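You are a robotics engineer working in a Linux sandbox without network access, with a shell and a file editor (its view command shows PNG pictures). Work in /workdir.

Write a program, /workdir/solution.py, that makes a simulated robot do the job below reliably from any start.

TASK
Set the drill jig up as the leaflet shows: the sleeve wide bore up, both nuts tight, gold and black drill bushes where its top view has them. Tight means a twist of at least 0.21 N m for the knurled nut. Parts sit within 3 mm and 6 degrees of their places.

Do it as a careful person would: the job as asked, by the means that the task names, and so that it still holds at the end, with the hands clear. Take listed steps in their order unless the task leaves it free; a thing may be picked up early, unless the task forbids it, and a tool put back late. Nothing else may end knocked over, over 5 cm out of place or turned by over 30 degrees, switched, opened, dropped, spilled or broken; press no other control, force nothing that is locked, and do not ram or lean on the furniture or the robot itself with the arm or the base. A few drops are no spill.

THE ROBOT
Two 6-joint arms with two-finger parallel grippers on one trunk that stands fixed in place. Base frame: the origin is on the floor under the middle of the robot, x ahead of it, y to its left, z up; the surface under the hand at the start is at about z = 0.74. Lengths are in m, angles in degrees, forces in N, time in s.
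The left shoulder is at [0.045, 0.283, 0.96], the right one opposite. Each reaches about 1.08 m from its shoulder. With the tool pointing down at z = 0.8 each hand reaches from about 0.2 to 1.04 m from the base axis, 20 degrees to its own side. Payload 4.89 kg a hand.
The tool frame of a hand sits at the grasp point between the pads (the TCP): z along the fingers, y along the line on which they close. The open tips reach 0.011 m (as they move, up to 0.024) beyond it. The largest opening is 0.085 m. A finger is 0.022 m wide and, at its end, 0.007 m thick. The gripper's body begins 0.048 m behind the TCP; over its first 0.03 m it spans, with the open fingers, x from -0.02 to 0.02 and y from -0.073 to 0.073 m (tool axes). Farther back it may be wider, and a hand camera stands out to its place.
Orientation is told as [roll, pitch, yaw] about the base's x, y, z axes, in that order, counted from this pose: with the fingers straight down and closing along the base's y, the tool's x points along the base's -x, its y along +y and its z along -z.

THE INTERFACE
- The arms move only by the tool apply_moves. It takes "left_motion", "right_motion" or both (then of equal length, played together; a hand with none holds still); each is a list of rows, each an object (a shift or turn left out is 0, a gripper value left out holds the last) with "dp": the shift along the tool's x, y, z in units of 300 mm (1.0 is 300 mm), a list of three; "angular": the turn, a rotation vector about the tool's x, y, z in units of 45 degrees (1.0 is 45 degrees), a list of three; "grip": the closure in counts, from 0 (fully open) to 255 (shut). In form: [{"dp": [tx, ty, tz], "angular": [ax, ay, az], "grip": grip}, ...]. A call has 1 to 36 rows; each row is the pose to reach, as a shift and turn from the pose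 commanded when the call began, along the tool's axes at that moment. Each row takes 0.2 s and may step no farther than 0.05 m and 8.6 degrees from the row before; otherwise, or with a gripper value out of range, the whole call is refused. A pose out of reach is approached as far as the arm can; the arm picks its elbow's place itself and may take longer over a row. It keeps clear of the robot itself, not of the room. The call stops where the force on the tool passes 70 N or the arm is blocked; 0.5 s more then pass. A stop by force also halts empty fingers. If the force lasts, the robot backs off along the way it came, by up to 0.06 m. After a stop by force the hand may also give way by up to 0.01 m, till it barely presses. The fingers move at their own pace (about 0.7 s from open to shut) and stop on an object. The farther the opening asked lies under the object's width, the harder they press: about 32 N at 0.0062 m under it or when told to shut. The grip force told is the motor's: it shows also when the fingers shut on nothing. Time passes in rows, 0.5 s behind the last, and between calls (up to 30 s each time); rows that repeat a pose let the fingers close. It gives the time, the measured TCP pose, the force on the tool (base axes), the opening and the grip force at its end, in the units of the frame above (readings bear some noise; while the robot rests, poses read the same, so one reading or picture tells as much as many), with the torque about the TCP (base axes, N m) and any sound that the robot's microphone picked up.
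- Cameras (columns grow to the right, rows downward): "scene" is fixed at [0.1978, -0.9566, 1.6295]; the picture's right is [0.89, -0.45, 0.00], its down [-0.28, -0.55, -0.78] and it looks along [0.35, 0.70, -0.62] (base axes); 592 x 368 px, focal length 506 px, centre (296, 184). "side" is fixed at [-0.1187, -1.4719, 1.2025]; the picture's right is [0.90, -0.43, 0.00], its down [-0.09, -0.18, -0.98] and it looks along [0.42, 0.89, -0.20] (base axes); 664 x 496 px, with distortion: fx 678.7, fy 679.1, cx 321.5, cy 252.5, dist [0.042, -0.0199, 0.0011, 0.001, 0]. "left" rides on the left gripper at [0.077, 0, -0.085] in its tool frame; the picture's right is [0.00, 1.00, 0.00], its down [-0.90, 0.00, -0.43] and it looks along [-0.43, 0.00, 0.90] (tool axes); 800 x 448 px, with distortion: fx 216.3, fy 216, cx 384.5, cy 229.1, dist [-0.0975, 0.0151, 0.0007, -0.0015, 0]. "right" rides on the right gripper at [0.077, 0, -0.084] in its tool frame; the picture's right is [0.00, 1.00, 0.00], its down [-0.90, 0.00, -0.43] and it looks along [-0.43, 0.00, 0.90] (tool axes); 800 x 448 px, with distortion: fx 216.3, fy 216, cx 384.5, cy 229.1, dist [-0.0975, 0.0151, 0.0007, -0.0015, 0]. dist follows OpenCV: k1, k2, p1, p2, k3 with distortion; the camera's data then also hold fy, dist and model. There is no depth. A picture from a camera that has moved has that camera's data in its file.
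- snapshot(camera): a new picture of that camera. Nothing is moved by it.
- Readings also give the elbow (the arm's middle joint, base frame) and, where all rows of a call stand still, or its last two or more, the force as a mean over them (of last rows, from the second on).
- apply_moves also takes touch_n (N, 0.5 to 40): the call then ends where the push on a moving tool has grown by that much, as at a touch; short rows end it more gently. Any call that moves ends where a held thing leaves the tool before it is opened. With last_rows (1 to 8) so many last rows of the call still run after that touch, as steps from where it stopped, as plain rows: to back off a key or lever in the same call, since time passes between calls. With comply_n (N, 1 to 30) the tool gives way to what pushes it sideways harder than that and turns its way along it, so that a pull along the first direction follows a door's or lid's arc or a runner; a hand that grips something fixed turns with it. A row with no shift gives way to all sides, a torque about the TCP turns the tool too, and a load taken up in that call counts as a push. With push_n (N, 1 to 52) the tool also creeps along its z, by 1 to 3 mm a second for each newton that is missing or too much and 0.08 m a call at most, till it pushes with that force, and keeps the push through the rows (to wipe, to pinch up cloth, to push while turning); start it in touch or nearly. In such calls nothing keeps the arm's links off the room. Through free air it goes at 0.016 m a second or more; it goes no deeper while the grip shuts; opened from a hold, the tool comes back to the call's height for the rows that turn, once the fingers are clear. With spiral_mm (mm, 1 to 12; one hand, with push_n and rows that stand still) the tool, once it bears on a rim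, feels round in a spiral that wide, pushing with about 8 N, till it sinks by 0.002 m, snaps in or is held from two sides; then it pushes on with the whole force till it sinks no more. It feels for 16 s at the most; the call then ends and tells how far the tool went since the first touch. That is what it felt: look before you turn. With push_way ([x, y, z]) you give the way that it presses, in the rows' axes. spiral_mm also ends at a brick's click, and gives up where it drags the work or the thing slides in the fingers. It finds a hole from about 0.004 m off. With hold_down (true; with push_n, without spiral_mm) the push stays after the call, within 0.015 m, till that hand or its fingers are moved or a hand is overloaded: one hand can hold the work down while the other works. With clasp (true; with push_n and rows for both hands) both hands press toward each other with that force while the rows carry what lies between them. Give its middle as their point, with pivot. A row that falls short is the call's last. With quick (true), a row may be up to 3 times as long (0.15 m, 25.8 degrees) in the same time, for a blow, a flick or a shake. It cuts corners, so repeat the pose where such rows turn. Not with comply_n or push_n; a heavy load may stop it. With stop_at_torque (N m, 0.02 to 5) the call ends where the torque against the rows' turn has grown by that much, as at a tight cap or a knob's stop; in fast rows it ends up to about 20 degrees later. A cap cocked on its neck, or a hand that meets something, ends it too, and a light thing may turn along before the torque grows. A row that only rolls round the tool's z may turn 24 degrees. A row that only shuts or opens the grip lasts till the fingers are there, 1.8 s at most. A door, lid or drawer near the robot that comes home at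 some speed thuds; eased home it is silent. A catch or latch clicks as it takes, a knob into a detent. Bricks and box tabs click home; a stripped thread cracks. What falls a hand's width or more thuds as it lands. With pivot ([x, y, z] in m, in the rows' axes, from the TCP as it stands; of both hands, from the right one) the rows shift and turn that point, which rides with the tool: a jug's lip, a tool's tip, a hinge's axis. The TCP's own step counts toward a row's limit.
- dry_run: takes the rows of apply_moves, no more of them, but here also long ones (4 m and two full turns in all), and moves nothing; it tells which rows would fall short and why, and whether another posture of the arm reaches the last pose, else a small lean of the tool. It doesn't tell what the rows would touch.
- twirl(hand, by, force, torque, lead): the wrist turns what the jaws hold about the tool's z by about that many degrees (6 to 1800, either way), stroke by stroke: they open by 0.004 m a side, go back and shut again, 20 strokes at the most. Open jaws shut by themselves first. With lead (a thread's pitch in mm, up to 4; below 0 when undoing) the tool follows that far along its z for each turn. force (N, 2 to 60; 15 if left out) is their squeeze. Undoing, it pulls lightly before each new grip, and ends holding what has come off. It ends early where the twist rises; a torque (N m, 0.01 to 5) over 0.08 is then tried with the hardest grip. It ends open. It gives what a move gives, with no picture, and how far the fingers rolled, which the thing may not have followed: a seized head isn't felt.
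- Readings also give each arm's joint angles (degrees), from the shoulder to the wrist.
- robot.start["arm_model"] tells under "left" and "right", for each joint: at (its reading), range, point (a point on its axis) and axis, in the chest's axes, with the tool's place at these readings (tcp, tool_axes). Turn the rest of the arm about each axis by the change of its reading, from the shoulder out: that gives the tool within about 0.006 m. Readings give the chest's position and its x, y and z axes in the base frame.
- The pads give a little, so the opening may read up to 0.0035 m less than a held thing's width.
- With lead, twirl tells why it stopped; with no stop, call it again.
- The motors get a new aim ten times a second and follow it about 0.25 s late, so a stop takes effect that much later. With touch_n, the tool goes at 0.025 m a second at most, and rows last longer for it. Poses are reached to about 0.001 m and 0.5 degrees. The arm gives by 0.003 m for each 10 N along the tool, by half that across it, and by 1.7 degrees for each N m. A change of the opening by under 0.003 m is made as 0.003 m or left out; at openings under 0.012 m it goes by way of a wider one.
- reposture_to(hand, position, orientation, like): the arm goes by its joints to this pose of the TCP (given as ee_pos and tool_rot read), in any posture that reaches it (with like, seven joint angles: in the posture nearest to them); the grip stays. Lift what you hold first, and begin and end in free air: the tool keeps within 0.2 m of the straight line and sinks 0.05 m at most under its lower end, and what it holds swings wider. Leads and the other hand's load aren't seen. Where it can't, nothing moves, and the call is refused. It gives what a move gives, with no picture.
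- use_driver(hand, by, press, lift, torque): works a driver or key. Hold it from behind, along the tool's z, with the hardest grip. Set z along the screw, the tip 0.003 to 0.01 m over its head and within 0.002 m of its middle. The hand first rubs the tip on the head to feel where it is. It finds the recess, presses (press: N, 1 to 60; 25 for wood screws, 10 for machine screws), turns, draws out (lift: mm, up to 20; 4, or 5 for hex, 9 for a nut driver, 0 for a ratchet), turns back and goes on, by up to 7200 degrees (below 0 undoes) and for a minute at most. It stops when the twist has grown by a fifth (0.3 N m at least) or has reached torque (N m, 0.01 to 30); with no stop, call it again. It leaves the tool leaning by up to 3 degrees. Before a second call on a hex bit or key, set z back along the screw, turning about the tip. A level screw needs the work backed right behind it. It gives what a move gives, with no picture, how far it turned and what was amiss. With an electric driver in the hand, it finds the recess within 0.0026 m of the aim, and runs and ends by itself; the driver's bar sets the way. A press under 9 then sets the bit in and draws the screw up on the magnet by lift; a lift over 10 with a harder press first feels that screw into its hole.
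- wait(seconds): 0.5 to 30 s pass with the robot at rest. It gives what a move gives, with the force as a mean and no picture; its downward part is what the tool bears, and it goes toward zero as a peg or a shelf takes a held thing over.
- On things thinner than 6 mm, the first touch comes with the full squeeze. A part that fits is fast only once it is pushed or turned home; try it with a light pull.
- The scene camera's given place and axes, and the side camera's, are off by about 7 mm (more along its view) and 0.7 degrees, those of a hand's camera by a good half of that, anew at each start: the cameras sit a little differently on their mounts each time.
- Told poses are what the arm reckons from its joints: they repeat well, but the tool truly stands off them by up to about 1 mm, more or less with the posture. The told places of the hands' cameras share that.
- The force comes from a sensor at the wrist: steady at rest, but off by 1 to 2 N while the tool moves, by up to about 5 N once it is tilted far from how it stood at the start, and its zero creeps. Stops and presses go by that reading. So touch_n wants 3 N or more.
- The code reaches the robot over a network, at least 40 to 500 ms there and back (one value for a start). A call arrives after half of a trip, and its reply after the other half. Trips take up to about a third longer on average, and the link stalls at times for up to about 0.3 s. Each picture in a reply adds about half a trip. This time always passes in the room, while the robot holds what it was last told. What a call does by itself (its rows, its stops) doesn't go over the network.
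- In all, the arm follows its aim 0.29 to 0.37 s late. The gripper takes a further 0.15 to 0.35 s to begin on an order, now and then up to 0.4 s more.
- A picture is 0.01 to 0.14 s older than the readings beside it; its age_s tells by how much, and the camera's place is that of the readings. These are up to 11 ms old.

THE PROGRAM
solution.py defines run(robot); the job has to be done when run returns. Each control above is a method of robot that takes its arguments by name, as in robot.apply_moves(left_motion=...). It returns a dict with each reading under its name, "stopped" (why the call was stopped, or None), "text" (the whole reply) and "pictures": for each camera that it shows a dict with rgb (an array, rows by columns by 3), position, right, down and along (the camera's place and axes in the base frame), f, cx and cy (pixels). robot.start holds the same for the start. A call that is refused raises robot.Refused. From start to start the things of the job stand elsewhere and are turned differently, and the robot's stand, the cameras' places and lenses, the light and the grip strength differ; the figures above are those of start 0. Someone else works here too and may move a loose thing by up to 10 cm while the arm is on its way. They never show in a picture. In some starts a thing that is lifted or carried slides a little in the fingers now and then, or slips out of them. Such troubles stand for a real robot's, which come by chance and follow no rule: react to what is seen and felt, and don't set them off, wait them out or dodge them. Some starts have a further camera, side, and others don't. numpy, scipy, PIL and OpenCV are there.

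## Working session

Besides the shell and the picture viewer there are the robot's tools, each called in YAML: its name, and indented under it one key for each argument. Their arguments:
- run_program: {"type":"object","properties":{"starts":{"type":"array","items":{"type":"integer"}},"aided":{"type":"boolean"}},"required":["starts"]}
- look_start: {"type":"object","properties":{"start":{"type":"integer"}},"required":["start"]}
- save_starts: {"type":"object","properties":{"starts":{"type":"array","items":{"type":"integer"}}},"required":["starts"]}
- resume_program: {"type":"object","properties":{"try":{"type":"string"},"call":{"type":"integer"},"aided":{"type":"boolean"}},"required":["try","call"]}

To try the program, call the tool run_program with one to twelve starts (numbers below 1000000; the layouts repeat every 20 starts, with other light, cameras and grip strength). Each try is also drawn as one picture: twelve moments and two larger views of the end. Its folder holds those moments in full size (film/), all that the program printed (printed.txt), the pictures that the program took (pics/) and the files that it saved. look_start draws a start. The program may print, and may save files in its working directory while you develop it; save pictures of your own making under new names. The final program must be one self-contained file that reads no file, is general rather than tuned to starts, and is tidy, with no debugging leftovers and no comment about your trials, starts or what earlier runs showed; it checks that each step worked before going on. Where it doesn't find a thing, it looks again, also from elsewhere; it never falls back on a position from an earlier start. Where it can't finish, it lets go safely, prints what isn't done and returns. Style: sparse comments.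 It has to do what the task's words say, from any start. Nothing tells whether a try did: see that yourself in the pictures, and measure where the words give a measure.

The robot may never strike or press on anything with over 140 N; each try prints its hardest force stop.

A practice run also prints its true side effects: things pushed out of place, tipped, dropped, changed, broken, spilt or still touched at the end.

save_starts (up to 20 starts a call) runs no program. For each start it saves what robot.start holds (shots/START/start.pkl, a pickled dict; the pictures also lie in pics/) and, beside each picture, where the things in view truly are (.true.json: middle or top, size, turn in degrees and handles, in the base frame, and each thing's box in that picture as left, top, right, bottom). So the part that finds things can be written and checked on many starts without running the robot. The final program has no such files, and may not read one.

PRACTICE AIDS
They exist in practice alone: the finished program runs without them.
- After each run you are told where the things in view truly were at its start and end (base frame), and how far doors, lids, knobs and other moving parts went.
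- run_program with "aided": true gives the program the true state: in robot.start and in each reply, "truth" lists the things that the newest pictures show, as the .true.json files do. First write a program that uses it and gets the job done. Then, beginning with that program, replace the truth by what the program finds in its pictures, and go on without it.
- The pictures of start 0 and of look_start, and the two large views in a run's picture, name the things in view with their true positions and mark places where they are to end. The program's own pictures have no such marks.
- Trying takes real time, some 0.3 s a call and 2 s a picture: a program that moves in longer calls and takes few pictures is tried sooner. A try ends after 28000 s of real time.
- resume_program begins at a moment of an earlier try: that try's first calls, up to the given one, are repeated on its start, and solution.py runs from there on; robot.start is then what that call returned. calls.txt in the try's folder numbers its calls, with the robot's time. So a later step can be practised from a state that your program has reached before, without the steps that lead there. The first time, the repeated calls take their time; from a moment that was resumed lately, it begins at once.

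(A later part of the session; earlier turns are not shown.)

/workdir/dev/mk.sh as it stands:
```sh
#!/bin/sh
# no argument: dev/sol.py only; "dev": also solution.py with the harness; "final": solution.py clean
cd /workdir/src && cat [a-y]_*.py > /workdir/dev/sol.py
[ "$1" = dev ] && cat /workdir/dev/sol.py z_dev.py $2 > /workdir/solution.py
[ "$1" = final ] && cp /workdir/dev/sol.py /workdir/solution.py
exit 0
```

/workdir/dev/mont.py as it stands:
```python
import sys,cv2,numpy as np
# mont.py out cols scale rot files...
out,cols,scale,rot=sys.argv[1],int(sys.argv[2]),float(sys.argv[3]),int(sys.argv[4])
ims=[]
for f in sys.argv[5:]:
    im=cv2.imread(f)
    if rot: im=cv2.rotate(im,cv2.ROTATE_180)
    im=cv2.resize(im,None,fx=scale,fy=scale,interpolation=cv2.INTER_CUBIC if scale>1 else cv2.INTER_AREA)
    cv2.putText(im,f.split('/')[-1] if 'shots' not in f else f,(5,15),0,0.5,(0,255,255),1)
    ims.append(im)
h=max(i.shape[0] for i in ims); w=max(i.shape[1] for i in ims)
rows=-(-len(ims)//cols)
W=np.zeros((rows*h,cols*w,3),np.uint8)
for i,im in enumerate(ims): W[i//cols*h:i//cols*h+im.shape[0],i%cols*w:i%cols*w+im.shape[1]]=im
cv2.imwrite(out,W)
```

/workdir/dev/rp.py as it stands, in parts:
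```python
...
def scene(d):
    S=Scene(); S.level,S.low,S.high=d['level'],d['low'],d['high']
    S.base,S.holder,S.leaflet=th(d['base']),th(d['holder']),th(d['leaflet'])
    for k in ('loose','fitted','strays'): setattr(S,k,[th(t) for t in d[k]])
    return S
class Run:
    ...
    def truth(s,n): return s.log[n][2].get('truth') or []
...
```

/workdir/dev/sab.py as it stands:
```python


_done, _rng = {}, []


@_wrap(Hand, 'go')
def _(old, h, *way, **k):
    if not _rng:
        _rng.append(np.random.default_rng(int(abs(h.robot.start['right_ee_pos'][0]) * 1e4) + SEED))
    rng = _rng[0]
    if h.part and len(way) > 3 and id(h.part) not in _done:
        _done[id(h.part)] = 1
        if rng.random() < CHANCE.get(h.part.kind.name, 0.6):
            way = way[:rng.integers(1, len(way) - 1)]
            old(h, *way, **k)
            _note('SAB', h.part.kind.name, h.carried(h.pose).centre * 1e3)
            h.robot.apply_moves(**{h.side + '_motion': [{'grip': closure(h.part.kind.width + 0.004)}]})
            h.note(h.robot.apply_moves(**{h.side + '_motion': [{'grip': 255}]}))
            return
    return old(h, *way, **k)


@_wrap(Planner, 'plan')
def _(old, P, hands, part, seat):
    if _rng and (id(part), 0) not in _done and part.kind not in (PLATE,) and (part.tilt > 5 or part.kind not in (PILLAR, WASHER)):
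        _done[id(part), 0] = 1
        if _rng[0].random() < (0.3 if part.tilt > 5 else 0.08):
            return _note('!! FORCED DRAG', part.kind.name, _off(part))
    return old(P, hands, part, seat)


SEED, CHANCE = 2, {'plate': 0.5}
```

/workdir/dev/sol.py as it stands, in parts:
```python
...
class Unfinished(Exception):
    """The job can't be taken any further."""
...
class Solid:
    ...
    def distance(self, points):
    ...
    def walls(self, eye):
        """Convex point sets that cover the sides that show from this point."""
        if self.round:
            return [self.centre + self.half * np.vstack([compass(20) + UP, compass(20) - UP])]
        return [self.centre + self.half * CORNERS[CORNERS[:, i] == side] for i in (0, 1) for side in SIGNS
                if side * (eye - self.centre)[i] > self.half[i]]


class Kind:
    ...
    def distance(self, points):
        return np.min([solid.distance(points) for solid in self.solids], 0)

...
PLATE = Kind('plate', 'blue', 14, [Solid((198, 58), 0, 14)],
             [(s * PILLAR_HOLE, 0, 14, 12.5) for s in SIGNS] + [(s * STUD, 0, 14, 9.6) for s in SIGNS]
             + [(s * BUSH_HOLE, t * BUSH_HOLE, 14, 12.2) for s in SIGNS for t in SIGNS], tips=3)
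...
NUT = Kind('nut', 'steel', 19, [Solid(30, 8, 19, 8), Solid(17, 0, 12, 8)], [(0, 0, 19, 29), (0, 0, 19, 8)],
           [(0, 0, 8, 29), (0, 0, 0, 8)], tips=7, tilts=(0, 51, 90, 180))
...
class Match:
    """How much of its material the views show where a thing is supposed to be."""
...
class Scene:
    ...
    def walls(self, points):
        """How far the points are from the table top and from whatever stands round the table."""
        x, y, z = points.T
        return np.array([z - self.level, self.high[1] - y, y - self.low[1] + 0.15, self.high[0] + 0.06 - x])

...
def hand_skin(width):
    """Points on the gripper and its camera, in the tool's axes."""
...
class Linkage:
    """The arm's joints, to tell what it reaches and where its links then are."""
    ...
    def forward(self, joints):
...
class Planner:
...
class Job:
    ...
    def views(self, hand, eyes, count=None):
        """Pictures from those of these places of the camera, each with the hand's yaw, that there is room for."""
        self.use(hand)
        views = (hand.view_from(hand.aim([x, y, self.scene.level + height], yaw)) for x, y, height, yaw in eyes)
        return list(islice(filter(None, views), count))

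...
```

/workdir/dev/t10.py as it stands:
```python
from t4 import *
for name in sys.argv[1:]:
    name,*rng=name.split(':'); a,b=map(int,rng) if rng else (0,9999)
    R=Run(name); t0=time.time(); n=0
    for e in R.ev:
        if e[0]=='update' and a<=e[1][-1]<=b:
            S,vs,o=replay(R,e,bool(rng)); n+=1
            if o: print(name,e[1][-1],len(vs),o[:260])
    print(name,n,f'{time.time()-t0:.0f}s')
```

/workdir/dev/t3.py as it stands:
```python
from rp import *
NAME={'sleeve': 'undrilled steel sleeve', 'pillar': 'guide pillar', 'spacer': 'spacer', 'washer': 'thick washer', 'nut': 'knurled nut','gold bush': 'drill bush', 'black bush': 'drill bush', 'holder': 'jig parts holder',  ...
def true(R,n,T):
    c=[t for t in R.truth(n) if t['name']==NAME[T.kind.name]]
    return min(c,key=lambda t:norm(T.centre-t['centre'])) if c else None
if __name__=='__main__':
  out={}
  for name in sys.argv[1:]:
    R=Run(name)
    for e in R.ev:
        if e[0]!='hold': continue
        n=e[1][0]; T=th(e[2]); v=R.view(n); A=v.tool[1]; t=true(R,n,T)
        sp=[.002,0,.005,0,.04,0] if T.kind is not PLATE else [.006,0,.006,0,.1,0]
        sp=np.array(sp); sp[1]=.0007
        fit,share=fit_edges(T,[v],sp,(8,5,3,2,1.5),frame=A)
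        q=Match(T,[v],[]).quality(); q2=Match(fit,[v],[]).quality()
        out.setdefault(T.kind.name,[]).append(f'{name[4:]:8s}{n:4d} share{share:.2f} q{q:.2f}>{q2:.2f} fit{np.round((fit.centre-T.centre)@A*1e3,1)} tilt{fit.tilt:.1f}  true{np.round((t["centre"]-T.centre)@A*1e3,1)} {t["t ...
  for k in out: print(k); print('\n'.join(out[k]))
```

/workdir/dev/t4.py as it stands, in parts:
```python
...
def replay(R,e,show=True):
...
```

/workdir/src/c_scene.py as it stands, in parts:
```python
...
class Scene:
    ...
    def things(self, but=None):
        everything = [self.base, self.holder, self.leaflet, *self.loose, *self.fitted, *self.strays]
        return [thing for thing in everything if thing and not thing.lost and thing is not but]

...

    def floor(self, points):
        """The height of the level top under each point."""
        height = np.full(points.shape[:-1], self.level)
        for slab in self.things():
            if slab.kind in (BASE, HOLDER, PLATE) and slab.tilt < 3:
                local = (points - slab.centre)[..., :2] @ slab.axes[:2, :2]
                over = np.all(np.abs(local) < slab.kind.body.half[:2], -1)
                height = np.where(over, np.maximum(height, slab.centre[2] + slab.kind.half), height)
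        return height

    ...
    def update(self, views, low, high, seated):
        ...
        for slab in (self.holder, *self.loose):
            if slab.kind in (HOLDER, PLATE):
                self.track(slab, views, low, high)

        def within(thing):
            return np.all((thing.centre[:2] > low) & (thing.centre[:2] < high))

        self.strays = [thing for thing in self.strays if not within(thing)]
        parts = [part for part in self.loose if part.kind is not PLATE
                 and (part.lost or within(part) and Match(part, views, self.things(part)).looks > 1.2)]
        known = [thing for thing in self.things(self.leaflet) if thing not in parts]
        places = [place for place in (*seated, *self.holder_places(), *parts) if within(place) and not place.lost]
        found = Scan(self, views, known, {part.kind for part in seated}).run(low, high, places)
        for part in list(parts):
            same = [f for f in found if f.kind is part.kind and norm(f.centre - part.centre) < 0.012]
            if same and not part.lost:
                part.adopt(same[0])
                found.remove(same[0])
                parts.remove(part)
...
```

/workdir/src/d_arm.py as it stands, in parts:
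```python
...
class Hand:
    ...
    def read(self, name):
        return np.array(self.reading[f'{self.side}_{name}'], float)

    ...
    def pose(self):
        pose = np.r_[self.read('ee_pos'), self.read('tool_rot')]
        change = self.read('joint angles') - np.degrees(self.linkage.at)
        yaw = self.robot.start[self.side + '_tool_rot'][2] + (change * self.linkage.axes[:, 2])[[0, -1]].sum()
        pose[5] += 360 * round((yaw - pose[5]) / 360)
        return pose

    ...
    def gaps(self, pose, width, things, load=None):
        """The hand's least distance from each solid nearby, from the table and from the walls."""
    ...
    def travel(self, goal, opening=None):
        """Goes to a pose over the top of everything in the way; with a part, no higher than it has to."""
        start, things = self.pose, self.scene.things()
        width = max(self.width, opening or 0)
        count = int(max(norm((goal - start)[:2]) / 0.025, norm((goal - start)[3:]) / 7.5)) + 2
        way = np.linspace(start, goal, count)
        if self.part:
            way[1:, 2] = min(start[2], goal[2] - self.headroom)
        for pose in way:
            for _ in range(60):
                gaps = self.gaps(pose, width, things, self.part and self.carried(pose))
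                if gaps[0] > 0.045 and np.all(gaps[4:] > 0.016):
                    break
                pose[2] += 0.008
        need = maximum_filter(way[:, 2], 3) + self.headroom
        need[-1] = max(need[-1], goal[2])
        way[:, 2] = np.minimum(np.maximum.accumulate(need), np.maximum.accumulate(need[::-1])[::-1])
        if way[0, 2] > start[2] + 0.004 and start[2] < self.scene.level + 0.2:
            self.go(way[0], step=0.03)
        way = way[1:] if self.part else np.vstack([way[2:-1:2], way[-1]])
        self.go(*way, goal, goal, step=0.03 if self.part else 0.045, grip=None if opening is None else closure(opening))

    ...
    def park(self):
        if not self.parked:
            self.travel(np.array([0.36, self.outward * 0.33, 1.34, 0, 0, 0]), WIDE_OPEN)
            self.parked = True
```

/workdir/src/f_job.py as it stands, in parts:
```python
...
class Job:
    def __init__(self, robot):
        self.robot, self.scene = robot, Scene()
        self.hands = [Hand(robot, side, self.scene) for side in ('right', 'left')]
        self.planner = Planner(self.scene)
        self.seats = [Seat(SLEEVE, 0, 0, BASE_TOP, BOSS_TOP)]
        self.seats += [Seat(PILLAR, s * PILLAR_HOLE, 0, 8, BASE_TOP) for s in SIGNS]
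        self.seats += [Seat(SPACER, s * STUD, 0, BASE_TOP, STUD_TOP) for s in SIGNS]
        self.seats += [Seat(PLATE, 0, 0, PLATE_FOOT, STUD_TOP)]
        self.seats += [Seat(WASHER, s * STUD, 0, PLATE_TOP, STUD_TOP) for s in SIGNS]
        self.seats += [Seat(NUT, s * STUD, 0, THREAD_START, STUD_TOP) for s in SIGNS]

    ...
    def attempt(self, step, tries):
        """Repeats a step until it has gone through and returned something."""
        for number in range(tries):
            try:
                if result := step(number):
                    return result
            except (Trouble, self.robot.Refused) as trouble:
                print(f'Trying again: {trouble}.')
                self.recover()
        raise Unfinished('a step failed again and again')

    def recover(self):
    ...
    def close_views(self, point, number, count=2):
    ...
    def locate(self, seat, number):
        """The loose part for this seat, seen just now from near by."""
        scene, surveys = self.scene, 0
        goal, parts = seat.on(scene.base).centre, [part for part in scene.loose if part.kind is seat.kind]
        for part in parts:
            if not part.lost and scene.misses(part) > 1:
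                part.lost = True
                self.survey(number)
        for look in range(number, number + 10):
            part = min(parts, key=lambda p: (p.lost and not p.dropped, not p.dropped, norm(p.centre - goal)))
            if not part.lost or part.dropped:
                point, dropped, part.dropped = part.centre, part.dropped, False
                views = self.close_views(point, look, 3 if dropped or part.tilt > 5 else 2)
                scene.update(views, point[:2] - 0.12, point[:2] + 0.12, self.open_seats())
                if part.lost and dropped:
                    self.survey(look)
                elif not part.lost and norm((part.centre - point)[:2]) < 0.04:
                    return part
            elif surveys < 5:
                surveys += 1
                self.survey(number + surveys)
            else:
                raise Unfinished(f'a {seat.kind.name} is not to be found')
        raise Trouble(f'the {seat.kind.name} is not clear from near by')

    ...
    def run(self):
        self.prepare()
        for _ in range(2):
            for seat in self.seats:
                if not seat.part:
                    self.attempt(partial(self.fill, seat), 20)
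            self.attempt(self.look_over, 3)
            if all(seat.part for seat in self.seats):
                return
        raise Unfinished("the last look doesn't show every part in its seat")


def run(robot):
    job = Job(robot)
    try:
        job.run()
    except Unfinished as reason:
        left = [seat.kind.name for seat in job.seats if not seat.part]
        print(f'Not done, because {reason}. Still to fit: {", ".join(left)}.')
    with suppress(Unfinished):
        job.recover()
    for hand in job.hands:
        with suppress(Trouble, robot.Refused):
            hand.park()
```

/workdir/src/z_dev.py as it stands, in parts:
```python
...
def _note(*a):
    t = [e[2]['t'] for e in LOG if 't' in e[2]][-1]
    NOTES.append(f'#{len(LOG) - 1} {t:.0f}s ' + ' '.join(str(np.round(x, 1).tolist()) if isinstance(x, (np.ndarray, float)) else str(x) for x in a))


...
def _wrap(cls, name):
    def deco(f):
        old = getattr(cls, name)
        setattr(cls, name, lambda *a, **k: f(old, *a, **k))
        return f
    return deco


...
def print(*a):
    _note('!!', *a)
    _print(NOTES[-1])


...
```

```bash
cd /workdir/dev; cat rp.py | head -50; cat > t13.py <<'E'
from t3 import *
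R=Run('014_start106')
S=scene(R.views[193]['scene'])
start=R.log[0][2]
L=Linkage(start['arm_model']['right'],start)
print(S.leaflet.centre,S.high,S.low)
for n in (192,195,197,199,201):
    r=R.log[n][2]
    if 'right_joint angles' not in r: continue
    P,A,tcp,tool=L.forward(np.radians(r['right_joint angles']))
    links=np.vstack([np.linspace(a,b,5) for a,b in zip(P[3:-1],P[4:])])
    print(n,np.round(r['right_joint angles']),np.round(P[3:],3).tolist(),'stand',S.leaflet.distance(links).min().round(3),S.walls(links).min(1).round(3))
    pts=hand_skin(.085)@tool.T+tcp
    print('   hand',S.leaflet.distance(pts).min().round(3),S.walls(pts).min(1).round(3), r['text'][:300])
E
python3 t13.py
```

```text
import sys; sys.path.insert(0,'/workdir/dev')
from sol import *
import sol,pickle,glob,os
KINDS={k.name:k for k in vars(sol).values() if isinstance(k,Kind)}
def th(t):
    if not t: return None
    T=Thing(KINDS[t[0]],t[1],t[2]); T.lost,T.dropped,T.quality=t[3:]; return T
def scene(d):
    S=Scene(); S.level,S.low,S.high=d['level'],d['low'],d['high']
    S.base,S.holder,S.leaflet=th(d['base']),th(d['holder']),th(d['leaflet'])
    for k in ('loose','fitted','strays'): setattr(S,k,[th(t) for t in d[k]])
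    return S
class Run:
    def __init__(s,name):
        s.name=name; d=pickle.load(open(f'/workdir/runs/{name}/log.pkl','rb')); s.log,s.ev,s.views=d['log'],d['ev'],d['views']
        fs=sorted([f for f in glob.glob(f'/workdir/runs/{name}/pics/*.png') if not os.path.basename(f).startswith('000_')],key=lambda f:int(os.path.basename(f).split('_')[0]))
        ns=[i for i,e in enumerate(s.log) if e[0]=='snapshot']
        s.files=dict(zip(ns[::-1],fs[::-1]))
    def rgb(s,n): return cv2.imread(s.files[n])[...,::-1]
    def view(s,n):
        v=s.views[n]; c=Camera(); c.lens=v['lens']; c.casts=list(v['casts'])
        p=dict(s.log[n][2]['pictures'][v['side']]); p['rgb']=s.rgb(n)
        V=View(p,c,(v['pose'][:3],tool_axes(v['pose'])),v['width'],scene(v['scene'])); V.n=n; V.width=v['width']; V.side=v['side']; return V
    def truth(s,n): return s.log[n][2].get('truth') or []
if __name__=='__main__':
    R=Run(sys.argv[1]); os.system(f'python3 /workdir/dev/mont.py /workdir/dev/m.png {sys.argv[2]} {sys.argv[3]} 0 '+' '.join(R.files[int(n)] for n in sys.argv[4:]))
[ 0.6327862  -0.02027547  0.74012718] [0.79681491 0.65972453] [ 0.20081491 -0.54027547]
192 [-14.  50.   0.  70.  90.  48.  50.] [[0.381, -0.49, 1.23], [0.709, -0.569, 1.031], [0.739, -0.445, 1.031], [0.803, -0.391, 0.917]] stand 0.169 [0.177 1.051 0.122 0.054]
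   hand 0.037 [ 0.071  0.918  0.21  -0.01 ] t: 480.2
left_ee_pos: [0.3613, 0.3303, 1.3409]
left_tool_rot: [-0.2, 0.1, 0.2]
left_force: [-1.1, -0.2, 0.3]
left_torque: [0.02, -0.16, -0.01]
left_width: 0.0852
left_grasp_force: 0.1
left_joint angles: [-8.8, -19.0, 0.0, 74.6, 55.4, 89.8, -8.6]
left_elbow: [-0.0759, 0.3919, 1.3621]
right_ee_pos: [0
195 [-16.  50.   0.  65.  83.  49.  47.] [[0.375, -0.503, 1.233], [0.717, -0.601, 1.066], [0.752, -0.479, 1.066], [0.813, -0.428, 0.95]] stand 0.207 [0.209 1.088 0.089 0.044]
   hand 0.075 [ 0.103  0.955  0.173 -0.021] t: 485.8
left_ee_pos: [0.3613, 0.3303, 1.3409]
left_tool_rot: [-0.2, 0.1, 0.2]
left_force: [-0.9, -0.2, -0.1]
left_torque: [0.03, -0.13, -0.01]
left_width: 0.0852
left_grasp_force: 0.0
left_joint angles: [-8.8, -19.0, 0.0, 74.6, 55.4, 89.8, -8.6]
left_elbow: [-0.0759, 0.3919, 1.3621]
right_ee_pos: [
197 [-10.  49.   0.  59.  77.  62.  38.] [[0.377, -0.466, 1.239], [0.744, -0.529, 1.118], [0.766, -0.403, 1.118], [0.814, -0.363, 0.991]] stand 0.142 [0.251 1.023 0.162 0.043]
   hand 0.023 [ 0.128  0.904  0.24  -0.034] t: 489.5
left_ee_pos: [0.361, 0.3308, 1.3409]
left_tool_rot: [-0.2, 0.2, 0.2]
left_force: [-0.5, 0.0, 0.4]
left_torque: [-0.01, -0.08, 0.0]
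left_width: 0.0852
left_grasp_force: 0.0
left_joint angles: [-8.9, -19.1, 0.0, 74.7, 55.4, 89.8, -8.7]
left_elbow: [-0.0759, 0.3919, 1.3621]
right_ee_pos: [0.76
199 [-10.  47.   0.  62.  77.  62.  38.] [[0.369, -0.467, 1.248], [0.734, -0.532, 1.121], [0.756, -0.407, 1.121], [0.802, -0.367, 0.993]] stand 0.145 [0.253 1.026 0.159 0.055]
   hand 0.025 [ 0.131  0.907  0.237 -0.022] t: 493.8
left_ee_pos: [0.3616, 0.3302, 1.3408]
left_tool_rot: [-0.2, 0.2, 0.2]
left_force: [-0.3, 0.0, 0.1]
left_torque: [-0.01, -0.05, 0.0]
left_width: 0.0852
left_grasp_force: 0.1
left_joint angles: [-8.8, -19.0, 0.0, 74.6, 55.4, 89.8, -8.6]
left_elbow: [-0.0759, 0.3919, 1.3621]
right_ee_pos: [0.7
201 [ -3.  38.   0.  83. 121.  90.  27.] [[0.319, -0.427, 1.297], [0.656, -0.444, 1.097], [0.663, -0.317, 1.097], [0.763, -0.322, 0.997]] stand 0.1 [0.257 0.977 0.246 0.094]
   hand 0.025 [0.104 0.905 0.294 0.031] t: 498.5
left_ee_pos: [0.3613, 0.3303, 1.3409]
left_tool_rot: [-0.2, 0.1, 0.2]
left_force: [-0.5, 0.0, 0.3]
left_torque: [0.01, -0.07, 0.0]
left_width: 0.0852
left_grasp_force: 0.0
left_joint angles: [-8.8, -19.0, 0.0, 74.6, 55.4, 89.8, -8.6]
left_elbow: [-0.0759, 0.3919, 1.3621]
right_ee_pos: [0.76
```

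```bash
cd /workdir; python3 - <<'E'
def sub(f, a, b):
    s=open(f).read(); assert s.count(a)==1,(f,a,s.count(a)); open(f,'w').write(s.replace(a,b))
sub('src/d_arm.py','''        for pose in way:
            for _ in range(60):
''','''        for pose in way:
            left, right, back = np.minimum(self.gaps(pose, width, ())[1:], 0)
            pose[:2] += back, left - right
            for _ in range(60):
''')
sub('src/f_job.py','''                views = self.close_views(point, look, 3 if dropped or part.tilt > 5 else 2)
''','''                views = self.close_views(point, look, 3 if dropped or part.tilt > 5 else 2)
                if not part.lost and not scene.shows(part, views):
                    views += self.close_views(point, look + 2, 3)
                    part.lost = not scene.shows(part, views)
''')
sub('src/c_scene.py','''        parts = [part for part in self.loose if part.kind is not PLATE
                 and (part.lost or within(part) and Match(part, views, self.things(part)).looks > 1.2)]
''','''        parts = [part for part in self.loose
                 if part.kind is not PLATE and (part.lost or within(part) and self.shows(part, views))]
''')
sub('src/c_scene.py','''    def floor(self, points):
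''','''    def shows(self, part, views):
        return Match(part, views, self.things(part)).looks > 1.2

    def floor(self, points):
''')
sub('src/f_job.py','''            except (Trouble, self.robot.Refused) as trouble:
                print(f'Trying again: {trouble}.')
''','''            except self.setbacks as trouble:
                print(f'Trying again: {trouble}.')
''')
sub('src/f_job.py','''                except (Trouble, self.robot.Refused) as trouble:
                    print(f'Also: {trouble}.')
''','''                except self.setbacks as trouble:
                    print(f'Also: {trouble}.')
''')
sub('src/f_job.py','''        self.planner = Planner(self.scene)
''','''        self.planner = Planner(self.scene)
        self.setbacks = (Trouble, robot.Refused, ValueError, IndexError, cv2.error)  # the last three: a failed fit
''')
sub('src/f_job.py','''        raise Unfinished("the last look doesn't show every part in its seat")


def run(robot):
    job = Job(robot)
    try:
        job.run()
    except Unfinished as reason:
        left = [seat.kind.name for seat in job.seats if not seat.part]
        print(f'Not done, because {reason}. Still to fit: {", ".join(left)}.')
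    with suppress(Unfinished):
        job.recover()
    for hand in job.hands:
        with suppress(Trouble, robot.Refused):
            hand.park()
''','''        raise Unfinished("the last look doesn't show every part in its seat")

    def leave(self):
        """Puts down what is still held, and takes the hands clear."""
        with suppress(Unfinished):
            self.recover()
        for hand in self.hands * 2:
            with suppress(*self.setbacks):
                hand.park()


def run(robot):
    job = Job(robot)
    try:
        job.run()
    except Unfinished as reason:
        left = [seat.kind.name for seat in job.seats if not seat.part]
        print(f'Not done, because {reason}. Still to fit: {", ".join(left)}.')
    finally:
        job.leave()
''')
E
dev/mk.sh; cd dev; (python3 t10.py 014_start106 014_start104 014_start102 > /tmp/r1.txt 2>&1 &) ; python3 t10.py 014_start113 014_start119 013_start12 > /tmp/r2.txt 2>&1; sleep 20; cat /tmp/r1.txt /tmp/r2.txt | cut -c1-250
```

```text
014_start113 347 3  | washer 2.4mm t0/9 q0.97
014_start113 835 3  | black bush LOST
014_start113 852 7  | black bush 2.9mm t90/90 q0.88
014_start113 41 86s
014_start119 197 2  | spacer ?
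014_start119 280 3  | washer 2.5mm t0/9 q0.98
014_start119 294 2  | washer 2.4mm t0/9 q0.97
014_start119 321 8  STRAY washer [0.911 0.526 0.75 ]
014_start119 329 3  | washer 2.5mm t0/9 q0.98 STRAY washer [0.911 0.526 0.75 ]
014_start119 364 3  | washer 2.4mm t0/9 q0.98
014_start119 399 3  | washer 2.4mm t0/9 q0.96
014_start119 42 138s
013_start12 425 3  STRAY black bush [0.603 0.009 0.777]
013_start12 444 2  STRAY black bush [0.611 0.009 0.773]
013_start12 465 3  STRAY black bush [0.611 0.009 0.773]
013_start12 472 3  STRAY black bush [0.611 0.009 0.773]
013_start12 491 3  STRAY black bush [0.611 0.009 0.773]
013_start12 508 2  STRAY black bush [0.611 0.009 0.773]
013_start12 517 2  | gold bush LOST STRAY black bush [0.611 0.009 0.773]
013_start12 521 2  | gold bush LOST STRAY black bush [0.611 0.009 0.773]
013_start12 542 2  STRAY black bush [0.611 0.009 0.773]
013_start12 35 50s
```

```bash
cd /workdir; sleep 60; cat /tmp/r1.txt | cut -c1-250; grep -E "^#(4[0-9][0-9]|5[0-4][0-9]) " runs/013_start12/notes.txt | cut -c1-200 | head -50; cd dev; python3 - <<'E'
from t3 import *
R=Run('013_start12')
for t in R.truth(425): print(t['name'],np.round(t['centre'],3),t.get('tilt'))
E
```

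```text
014_start106 189 2  | pillar 348.0mm t0/90 q0.69
014_start106 210 2  | pillar 348.0mm t0/90 q0.69
014_start106 291 2  | spacer ? | black bush ?
014_start106 355 2  | plate ?
014_start106 36 163s
014_start104 462 3  | black bush LOST
014_start104 506 3  STRAY spacer [ 0.651 -0.079  0.781]
014_start104 710 3  | black bush 11.1mm t0/80 q0.95
014_start104 725 3  | black bush 10.7mm t0/81 q0.88
014_start104 739 3  | black bush 10.7mm t0/81 q0.94
014_start104 752 3  | black bush 10.2mm t0/81 q0.86
014_start104 765 3  | black bush 10.9mm t0/81 q0.95
014_start104 779 3  | black bush 10.9mm t0/81 q0.95
014_start104 792 3  | black bush 10.6mm t0/81 q0.89
014_start104 805 3  | black bush 10.6mm t0/81 q0.93
014_start104 818 3  | black bush 10.1mm t0/81 q0.85
014_start104 831 3  | black bush 10.8mm t0/81 q0.94
014_start104 846 3  | black bush 10.6mm t0/81 q0.93
014_start104 859 3  | black bush 10.5mm t0/81 q0.90
014_start104 872 3  | black bush 10.4mm t0/81 q0.94
014_start104 885 3  | black bush 9.9mm t0/81 q0.85
014_start104 898 3  | black bush 11.4mm t0/81 q0.92
014_start104 911 3  | black bush 11.2mm t0/81 q0.92
014_start104 924 3  | black bush 10.6mm t0/81 q0.92
014_start104 937 3  | black bush 10.5mm t0/81 q0.92
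014_start104 950 3  | black bush 10.2mm t0/81 q0.88
014_start104 53 98s
014_start102 100 2  | sleeve 2.9mm t0/0 q0.91
014_start102 21 39s
#404 1065s update 3 2.9s 
#404 1065s PLAN black bush q0.86 err[-0.5, -0.1, -0.2] tilt180/180 right [-3.8, 0.0, 18.7] [0.0, 50.0, -75.0] [-0.0, -40.0, -60.0] table t90
#406 1076s  sighted black bush same err[-0.5, -0.1, -0.2] tilt180/180
#425 1106s update 3 4.8s  STRAY black bush [0.611, 0.009, 0.773]
#425 1106s PLAN black bush q0.87 err[-1.2, -0.5, 0.3] tilt90/90 right [1.1, 0.0, 25.3] [-0.0, 40.0, -59.3] [-0.0, -50.0, -60.0] table t0
#427 1114s  sighted black bush same err[-1.2, -0.5, 0.3] tilt90/90
#444 1146s update 2 0.4s  STRAY black bush [0.611, 0.009, 0.773]
#444 1146s PLAN black bush q0.88 err[-1.1, -0.1, -0.2] tilt0/0 right [0.0, 0.0, 26.9] [0.0, 0.0, -60.0] [0.0, 0.0, -60.0] seat
#446 1151s  sighted black bush [-0.3, 0.1, 0.0] err[-1.5, -0.0, -0.2] tilt0/0
#454 1164s SAB black bush [675.5, -129.4, 861.0]
#456 1167s  insert
#456 1167s !! Trying again: the black bush slipped from the fingers.
#465 1179s update 3 0.7s black bush [0.806, -0.138, 0.753] t180 q0.91 STRAY black bush [0.611, 0.009, 0.773]
#472 1188s update 3 0.5s  STRAY black bush [0.611, 0.009, 0.773]
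#472 1188s PLAN black bush q0.91 err[-0.7, -0.4, -0.2] tilt180/180 right [-3.8, 0.0, 18.7] [-0.0, 50.0, -105.0] [-0.0, -40.0, -60.0] table t90
#474 1197s  sighted black bush same err[-0.7, -0.4, -0.2] tilt180/180
#491 1227s update 3 3.0s  STRAY black bush [0.611, 0.009, 0.773]
#491 1227s PLAN black bush q0.86 err[-0.7, -0.5, 1.0] tilt90/90 right [1.1, 0.0, 25.3] [-0.0, 39.6, -59.8] [-0.0, -50.0, -60.0] table t0
#493 1234s  sighted black bush same err[-0.7, -0.5, 1.0] tilt90/90
#508 1263s update 2 0.5s  STRAY black bush [0.611, 0.009, 0.773]
#508 1263s PLAN black bush q0.91 err[-1.2, 0.2, -0.2] tilt0/0 right [0.0, 0.0, 26.9] [0.0, 0.0, -60.0] [0.0, 0.0, -60.0] seat
#510 1267s  sighted black bush NO err[57.8, 54.2, -0.2] tilt0/0
#510 1267s !! Trying again: the black bush is no longer where it was.
#517 1278s update 2 0.6s black bush [0.431, -0.375, 0.753] t0 q0.95; gold bush LOST STRAY black bush [0.611, 0.009, 0.773]
#521 1284s update 2 0.4s  STRAY black bush [0.611, 0.009, 0.773]
#521 1284s PLAN black bush q0.89 err[-0.7, -0.4, -0.2] tilt0/0 right [0.0, 0.0, 26.9] [0.0, 0.0, -60.0] [0.0, 0.0, -60.0] seat
#523 1289s  sighted black bush [-0.5, 0.4, 0.0] err[-1.2, 0.0, -0.2] tilt0/0
#535 1313s  insert down[0.4, 0.1, 0.6]
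#538 1317s  sighted black bush [0.1, -0.1, 0.0] err[-0.7, 0.5, -0.3] tilt0/0
#542 1322s update 2 1.7s gold bush [0.508, -0.215, 0.753] t0 q0.89 STRAY black bush [0.611, 0.009, 0.773]
#542 1322s PLAN gold bush q0.96 err[-0.2, -0.6, -0.2] tilt0/0 right [0.0, 0.0, 26.9] [0.0, 0.0, 30.0] [0.0, 0.0, 60.0] seat
#544 1326s  sighted gold bush [-0.9, -0.4, 0.0] err[-1.1, -1.0, -0.2] tilt0/0
undrilled steel sleeve [ 0.637 -0.04   0.781] 0
jig plate [ 0.637 -0.041  0.806] 0
guide pillar [ 0.637 -0.123  0.782] 0
spacer [ 0.637 -0.092  0.781] 0
thick washer [ 0.637 -0.091  0.815] 0
guide pillar [0.637 0.043 0.782] 0
spacer [0.637 0.013 0.781] 0
thick washer [0.637 0.013 0.815] 0
drill bush [ 0.508 -0.215  0.753] 0
drill bush [ 0.549 -0.123  0.753] 0
drill bush [ 0.734 -0.2    0.753] 0
drill bush [ 0.49  -0.021  0.749] 90
knurled nut [0.637 0.012 0.826] 0
knurled nut [ 0.637 -0.092  0.826] 0
drill jig base [ 0.637 -0.04   0.784] 0
jig parts holder [ 0.662 -0.355  0.754] 0
```

```bash
cd /workdir/dev; cat > t14.py <<'E'
from t4 import *
import t4
R=Run('014_start104')
for n in (710,725,752):
  e=[e for e in R.ev if e[0]=='update' and e[1][-1]==n][0]
  for k in (1,2):
    def sc(d,k=k):
        S=scene(d); p=[th(t) for t in e[6]['loose'] if t[0]=='black bush' and t[1][2]>0.8][0]; S.doubts=[p.centre]*k; return S
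    t4.scene=sc
    print(n,k,replay(R,e,True)[2])
E
python3 t14.py
```

```text
710 1  | black bush 1.1mm t89/80 q0.91
710 2  | black bush 1.1mm t89/80 q0.91
725 1  | black bush 0.7mm t80/81 q0.94
725 2  | black bush 0.7mm t80/81 q0.94
752 1  | black bush 1.2mm t80/81 q0.92
752 2  | black bush 1.2mm t80/81 q0.92
```

```bash
cd /workdir; python3 - <<'E'
s=open('dev/sab.py').read()
s=s.replace("SEED, CHANCE = 2,","""@_wrap(Job, 'feel_top')
def _(old, J, hand, seat):
    p = old(J, hand, seat)
    if seat.kind is NUT and 'jam' not in _done and _rng[0].random() < 0.4:
        _done['jam'] = 1
        _note('!! FAKE JAM')
        return 0.003
    return p


SEED, CHANCE = 3,""")
open('dev/sab.py','w').write(s)
E
dev/mk.sh dev ../dev/sab.py; python3 -c "import solution"
```

```text
(no output)
```

run_program:
  starts: [101,103,105,107,114]
  aided: true

```text
start 101: the program ran to its end; ended at 2720 s after 988 calls; force stops 0; side effects: none; picture: runs/015_start101/film.png
truly, at the start (base frame, m): undrilled steel sleeve middle [0.476, 0.022, 0.757], turned -42.0 degrees; jig plate middle [0.701, 0.199, 0.747], turned -49.0 degrees; guide pillar middle [0.701, -0.204, 0.779], turned -91.0 degrees; spacer middle [0.578, 0.322, 0.757], turned -174.0 degrees; thick washer middle [0.7, -0.286, 0.77], turned -91.0 degrees; guide pillar middle [0.7, -0.244, 0.779], turned -91.0 degrees; spacer middle [0.517, 0.202, 0.757], turned 82.0 degrees; thick washer middle [0.7, -0.326, 0.77], turned -91.0 degrees; drill bush middle [0.641, -0.379, 0.753], turned -105.0 degrees; drill bush middle [0.475, -0.354, 0.753], turned 162.0 degrees; drill bush middle [0.856, -0.24, 0.753], turned -60.0 degrees; drill bush middle [0.664, -0.47, 0.753], turned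 -174.0 degrees; knurled nut middle [0.541, -0.343, 0.75], turned 150.0 degrees; knurled nut middle [0.825, -0.458, 0.75], turned -166.0 degrees; jig parts holder middle [0.677, -0.264, 0.754], turned -91.0 degrees; drill jig base middle [0.637, -0.04, 0.784], turned -90.0 degrees
truly, at the end (base frame, m): 
#89 193s !! Trying again: the pillar slipped from the fingers.
#129 274s !! Trying again: the pillar slipped from the fingers.
#392 941s !! Trying again: the spacer slipped from the fingers.
#433 1019s !! Trying again: the spacer slipped from the fingers.
#490 1134s !! Trying again: the plate slipped from the fingers.
#532 1218s !! Trying again: the washer slipped from the fingers.
#547 1242s !! Trying again: a finger met something beside the washer.
#584 1314s !! Trying again: the washer slipped from the fingers.
#661 1591s !! The nut took a twist of 0.32 N m.
#718 1839s !! The nut took a twist of 0.34 N m.
#729 2055s !! Trying again: the nut jammed 3 mm too high.
#761 2270s !! The nut took a twist of 0.33 N m.
#777 2301s !! The nut took a twist of 0.35 N m.
#795 2332s !! Trying again: the black bush slipped from the fingers.
#927 2585s !! Trying again: the black bush slipped from the fingers.
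#988 2720s end

start 103: the program ran to its end; ended at 2158 s after 761 calls; force stops 0; side effects: none; picture: runs/015_start103/film.png
truly, at the start (base frame, m): undrilled steel sleeve middle [0.477, 0.191, 0.757], turned 163.0 degrees; jig plate middle [0.58, 0.365, 0.747], turned -56.0 degrees; guide pillar middle [0.554, -0.22, 0.779], turned -97.0 degrees; spacer middle [0.633, -0.048, 0.757], turned -31.0 degrees; thick washer middle [0.545, -0.301, 0.77], turned -97.0 degrees; guide pillar middle [0.549, -0.259, 0.779], turned -97.0 degrees; spacer middle [0.329, 0.235, 0.757], turned -150.0 degrees; thick washer middle [0.54, -0.341, 0.77], turned -97.0 degrees; drill bush middle [0.588, -0.033, 0.753], turned 86.0 degrees; drill bush middle [0.429, -0.196, 0.753], turned 61.0 degrees; drill bush middle [0.403, -0.244, 0.753], turned 156.0 degrees; drill bush middle [0.452, -0.138, 0.753], turned -40.0 degrees; knurled nut middle [0.303, 0.085, 0.75], turned 100.0 degrees; knurled nut middle [0.414, -0.396, 0.75], turned -98.0 degrees; jig parts holder middle [0.524, -0.277, 0.754], turned -97.0 degrees; drill jig base middle [0.487, 0.01, 0.784], turned -90.0 degrees
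truly, at the end (base frame, m): undrilled steel sleeve middle [0.487, 0.01, 0.781], turned 163.0 degrees; jig plate middle [0.486, 0.01, 0.806], turned -90.0 degrees; guide pillar middle [0.486, -0.073, 0.782], turned -93.0 degrees; spacer middle [0.487, -0.042, 0.781], turned -51.0 degrees; thick washer middle [0.487, -0.042, 0.815], turned -95.0 degrees; guide pillar middle [0.487, 0.093, 0.782], turned -143.0 degrees; spacer middle [0.487, 0.062, 0.781], turned -105.0 degrees; thick washer middle [0.487, 0.062, 0.815], turned -109.0 degrees; drill bush middle [0.468, 0.029, 0.812], turned 101.0 degrees; drill bush middle [0.505, -0.009, 0.812], turned 45.0 degrees; drill bush middle [0.505, 0.029, 0.812], turned 2.0 degrees; drill bush middle [0.467, -0.009, 0.812], turned -26.0 degrees; knurled nut middle [0.487, -0.042, 0.826], turned 67.0 degrees; knurled nut middle [0.487, 0.062, 0.826], turned -117.0 degrees
#94 220s !! Trying again: the pillar slipped from the fingers.
#139 339s !! Trying again: the pillar did not go in.
#183 418s !! Trying again: the spacer slipped from the fingers.
#246 547s !! Trying again: the spacer slipped from the fingers.
#307 662s !! Trying again: the plate slipped from the fingers.
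#351 742s !! Trying again: the washer slipped from the fingers.
#390 813s !! Trying again: the washer slipped from the fingers.
#442 915s !! Trying again: the nut slipped from the fingers.
#461 946s !! Trying again: the nut slipped from the fingers.
#496 1167s !! The nut took a twist of 0.34 N m.
#508 1382s !! Trying again: the nut jammed 3 mm too high.
#539 1590s !! The nut took a twist of 0.36 N m.
#583 1823s !! The nut took a twist of 0.35 N m.
#599 1853s !! The nut took a twist of 0.36 N m.
#726 2087s !! Trying again: the black bush slipped from the fingers.
#761 2158s end

start 105: the program ran to its end; ended at 2263 s after 796 calls; force stops 0; side effects: none; picture: runs/015_start105/film.png
truly, at the start (base frame, m): undrilled steel sleeve middle [0.497, 0.166, 0.757], turned 19.0 degrees; jig plate middle [0.605, 0.256, 0.747], turned -97.0 degrees; guide pillar middle [0.695, -0.15, 0.779], turned -64.0 degrees; spacer middle [0.527, 0.084, 0.757], turned 160.0 degrees; thick washer middle [0.731, -0.224, 0.77], turned -64.0 degrees; guide pillar middle [0.712, -0.186, 0.779], turned -64.0 degrees; spacer middle [0.534, 0.253, 0.757], turned -49.0 degrees; thick washer middle [0.749, -0.26, 0.77], turned -64.0 degrees; drill bush middle [0.469, -0.084, 0.753], turned -84.0 degrees; drill bush middle [0.592, -0.124, 0.753], turned -174.0 degrees; drill bush middle [0.516, -0.34, 0.753], turned 38.0 degrees; drill bush middle [0.537, -0.075, 0.753], turned -109.0 degrees; knurled nut middle [0.535, -0.15, 0.75], turned 104.0 degrees; knurled nut middle [0.547, -0.238, 0.75], turned 61.0 degrees; jig parts holder middle [0.701, -0.214, 0.754], turned -64.0 degrees; drill jig base middle [0.637, 0.01, 0.784], turned -90.0 degrees
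truly, at the end (base frame, m): undrilled steel sleeve middle [0.637, 0.011, 0.781], turned 18.0 degrees; jig plate middle [0.637, 0.01, 0.806], turned -90.0 degrees; guide pillar middle [0.637, -0.073, 0.782], turned -73.0 degrees; spacer middle [0.637, -0.042, 0.781], turned 130.0 degrees; thick washer middle [0.638, 0.062, 0.815], turned -18.0 degrees; guide pillar middle [0.637, 0.093, 0.782], turned 170.0 degrees; spacer middle [0.637, 0.062, 0.781], turned -101.0 degrees; thick washer middle [0.636, -0.041, 0.815], turned -25.0 degrees; drill bush middle [0.618, 0.029, 0.812], turned -85.0 degrees; drill bush middle [0.656, -0.009, 0.812], turned -170.0 degrees; drill bush middle [0.655, 0.029, 0.812], turned 27.0 degrees; drill bush middle [0.618, -0.009, 0.812], turned -109.0 degrees; knurled nut middle [0.637, -0.042, 0.826], turned 63.0 degrees; knurled nut middle [0.637, 0.062, 0.826], turned 86.0 degrees
#88 195s !! Trying again: the pillar slipped from the fingers.
#117 252s !! Trying again: the pillar slipped from the fingers.
#202 430s !! Trying again: the spacer slipped from the fingers.
#251 523s !! Trying again: the washer slipped from the fingers.
#334 686s !! Trying again: the nut slipped from the fingers.
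#361 900s !! The nut took a twist of 0.35 N m.
#383 941s !! Trying again: the nut slipped from the fingers.
#467 1264s !! The nut took a twist of 0.34 N m.
#480 1485s !! Trying again: the nut jammed 3 mm too high.
#513 1700s !! The nut took a twist of 0.36 N m.
#533 1735s !! The nut took a twist of 0.33 N m.
#553 1772s !! Trying again: the black bush slipped from the fingers.
#636 1931s !! Trying again: the gold bush slipped from the fingers.
#740 2148s !! Trying again: the fingers did not close on the black bush.
#796 2263s end

start 107: the program ran to its end; ended at 3011 s after 1010 calls; force stops 0; side effects: dj bush2 on the floor; picture: runs/015_start107/film.png
truly, at the start (base frame, m): undrilled steel sleeve middle [0.655, 0.353, 0.757], turned -57.0 degrees; jig plate middle [0.548, 0.354, 0.747], turned -99.0 degrees; guide pillar middle [0.7, -0.274, 0.779], turned -109.0 degrees; spacer middle [0.738, 0.134, 0.757], turned -148.0 degrees; thick washer middle [0.674, -0.352, 0.77], turned -109.0 degrees; guide pillar middle [0.687, -0.312, 0.779], turned -109.0 degrees; spacer middle [0.501, -0.017, 0.757], turned -58.0 degrees; thick washer middle [0.661, -0.389, 0.77], turned -109.0 degrees; drill bush middle [0.535, -0.064, 0.753], turned 71.0 degrees; drill bush middle [0.829, 0.018, 0.753], turned -94.0 degrees; drill bush middle [0.502, -0.155, 0.753], turned 30.0 degrees; drill bush middle [0.89, -0.449, 0.753], turned -129.0 degrees; knurled nut middle [0.803, -0.341, 0.75], turned -73.0 degrees; knurled nut middle [0.788, -0.122, 0.75], turned -13.0 degrees; jig parts holder middle [0.659, -0.323, 0.754], turned -109.0 degrees; drill jig base middle [0.687, -0.04, 0.784], turned -90.0 degrees
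truly, at the end (base frame, m): undrilled steel sleeve middle [0.687, -0.04, 0.781], turned -57.0 degrees; jig plate middle [0.687, -0.039, 0.806], turned -90.0 degrees; guide pillar middle [0.687, -0.123, 0.782], turned -109.0 degrees; spacer middle [0.686, 0.012, 0.781], turned -167.0 degrees; thick washer middle [0.687, -0.093, 0.815], turned -159.0 degrees; guide pillar middle [0.687, 0.043, 0.782], turned -108.0 degrees; spacer middle [0.688, -0.092, 0.781], turned -89.0 degrees; thick washer middle [0.688, 0.012, 0.815], turned -155.0 degrees; drill bush middle [0.706, -0.058, 0.812], turned 85.0 degrees; drill bush middle [0.668, -0.02, 0.812], turned -85.0 degrees; drill bush middle [0.192, -0.45, 0.009], turned 39.0 degrees; drill bush middle [0.668, -0.058, 0.812], turned -134.0 degrees; knurled nut middle [0.687, 0.012, 0.826], turned -165.0 degrees; knurled nut middle [0.687, -0.092, 0.826], turned -40.0 degrees
#127 300s !! Trying again: the spacer slipped from the fingers.
#171 391s !! Trying again: the spacer slipped from the fingers.
#295 686s !! Trying again: the washer slipped from the fingers.
#363 980s !! The nut took a twist of 0.35 N m.
#384 1024s !! Trying again: the nut slipped from the fingers.
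#467 1367s !! The nut took a twist of 0.33 N m.
#479 1590s !! Trying again: the nut jammed 3 mm too high.
#511 1805s !! The nut took a twist of 0.36 N m.
#528 1838s !! The nut took a twist of 0.34 N m.
#545 1875s !! Trying again: the black bush slipped from the fingers.
#586 1978s !! Trying again: the black bush slipped from the fingers.
#625 2053s !! Trying again: the gold bush slipped from the fingers.
#680 2168s !! Trying again: the gold bush slipped from the fingers.
#784 2380s !! Trying again: there is no room for a close look.
#787 2387s !! Trying again: there is no room for a close look.
#797 2401s !! Trying again: there is no room to get at the black bush.
#800 2427s !! Trying again: there is no room for a close look.
#806 2435s !! Trying again: there is no room to get at the black bush.
#859 2585s !! Trying again: there is no room for a close look.
#862 2592s !! Trying again: there is no room for a close look.
#866 2598s !! Trying again: there is no room for a close look.
#869 2604s !! Trying again: there is no room for a close look.
#875 2613s !! Trying again: there is no room to get at the black bush.
#880 2633s !! Trying again: there is no room for a close look.
#883 2640s !! Trying again: there is no room for a close look.
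#887 2646s !! Trying again: there is no room for a close look.
#890 2652s !! Trying again: there is no room for a close look.
#898 2663s !! Trying again: there is no room to get at the black bush.
#931 2756s !! Trying again: there is no room for a close look.
#933 2773s !! Trying again: there is no room for a close look.
#943 2788s !! Trying again: there is no room to get at the black bush.
#980 2905s !! Trying again: there is no room to get at the black bush.
#1003 2983s !! Trying again: there is no room to get at the black bush.
#1006 3000s !! Not done, because a step failed again and again. Still to fit: black bush.
#1010 3010s end

start 114: the program ran to its end; ended at 737 s after 341 calls; force stops 0; side effects: none; picture: runs/015_start114/film.png
truly, at the start (base frame, m): undrilled steel sleeve middle [0.401, 0.185, 0.757], turned 165.0 degrees; jig plate middle [0.438, 0.478, 0.747], turned -175.0 degrees; guide pillar middle [0.444, -0.205, 0.779], turned -76.0 degrees; spacer middle [0.54, 0.165, 0.757], turned -136.0 degrees; thick washer middle [0.465, -0.284, 0.77], turned -76.0 degrees; guide pillar middle [0.453, -0.243, 0.779], turned -76.0 degrees; spacer middle [0.288, 0.116, 0.757], turned 0.0 degrees; thick washer middle [0.475, -0.323, 0.77], turned -76.0 degrees; drill bush middle [0.568, -0.112, 0.753], turned -13.0 degrees; drill bush middle [0.282, -0.097, 0.753], turned 16.0 degrees; drill bush middle [0.636, -0.059, 0.753], turned 149.0 degrees; drill bush middle [0.599, -0.152, 0.753], turned 96.0 degrees; knurled nut middle [0.293, -0.206, 0.75], turned -13.0 degrees; knurled nut middle [0.603, -0.307, 0.75], turned -24.0 degrees; leaflet middle [0.804, -0.041, 0.873], turned -96.0 degrees; jig parts holder middle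 [0.436, -0.268, 0.754], turned -76.0 degrees
truly, at the end (base frame, m): undrilled steel sleeve middle [0.487, 0.01, 0.781], turned -174.0 degrees; jig plate middle [0.438, 0.478, 0.747], turned -175.0 degrees; guide pillar middle [0.487, -0.073, 0.782], turned -59.0 degrees; spacer middle [0.477, 0.014, 0.795], turned -116.0 degrees; thick washer middle [0.465, -0.284, 0.77], turned -76.0 degrees; guide pillar middle [0.487, 0.093, 0.782], turned -76.0 degrees; spacer middle [0.487, -0.042, 0.781], turned -31.0 degrees; thick washer middle [0.475, -0.323, 0.77], turned -76.0 degrees; drill bush middle [0.568, -0.112, 0.753], turned -13.0 degrees; drill bush middle [0.282, -0.097, 0.753], turned 16.0 degrees; drill bush middle [0.636, -0.059, 0.753], turned 149.0 degrees; drill bush middle [0.599, -0.152, 0.753], turned 96.0 degrees; knurled nut middle [0.293, -0.206, 0.75], turned -13.0 degrees; knurled nut middle [0.603, -0.307, 0.75], turned -24.0 degrees
#72 157s !! Trying again: the sleeve slipped from the fingers.
#134 272s !! Trying again: the pillar slipped from the fingers.
#197 386s !! Trying again: the spacer slipped from the fingers.
#337 720s !! Not done, because a spacer is not to be found. Still to fit: spacer, plate, washer, washer, nut, nut, black bush, gold bush, gold bush, black bush.
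#341 737s end
```

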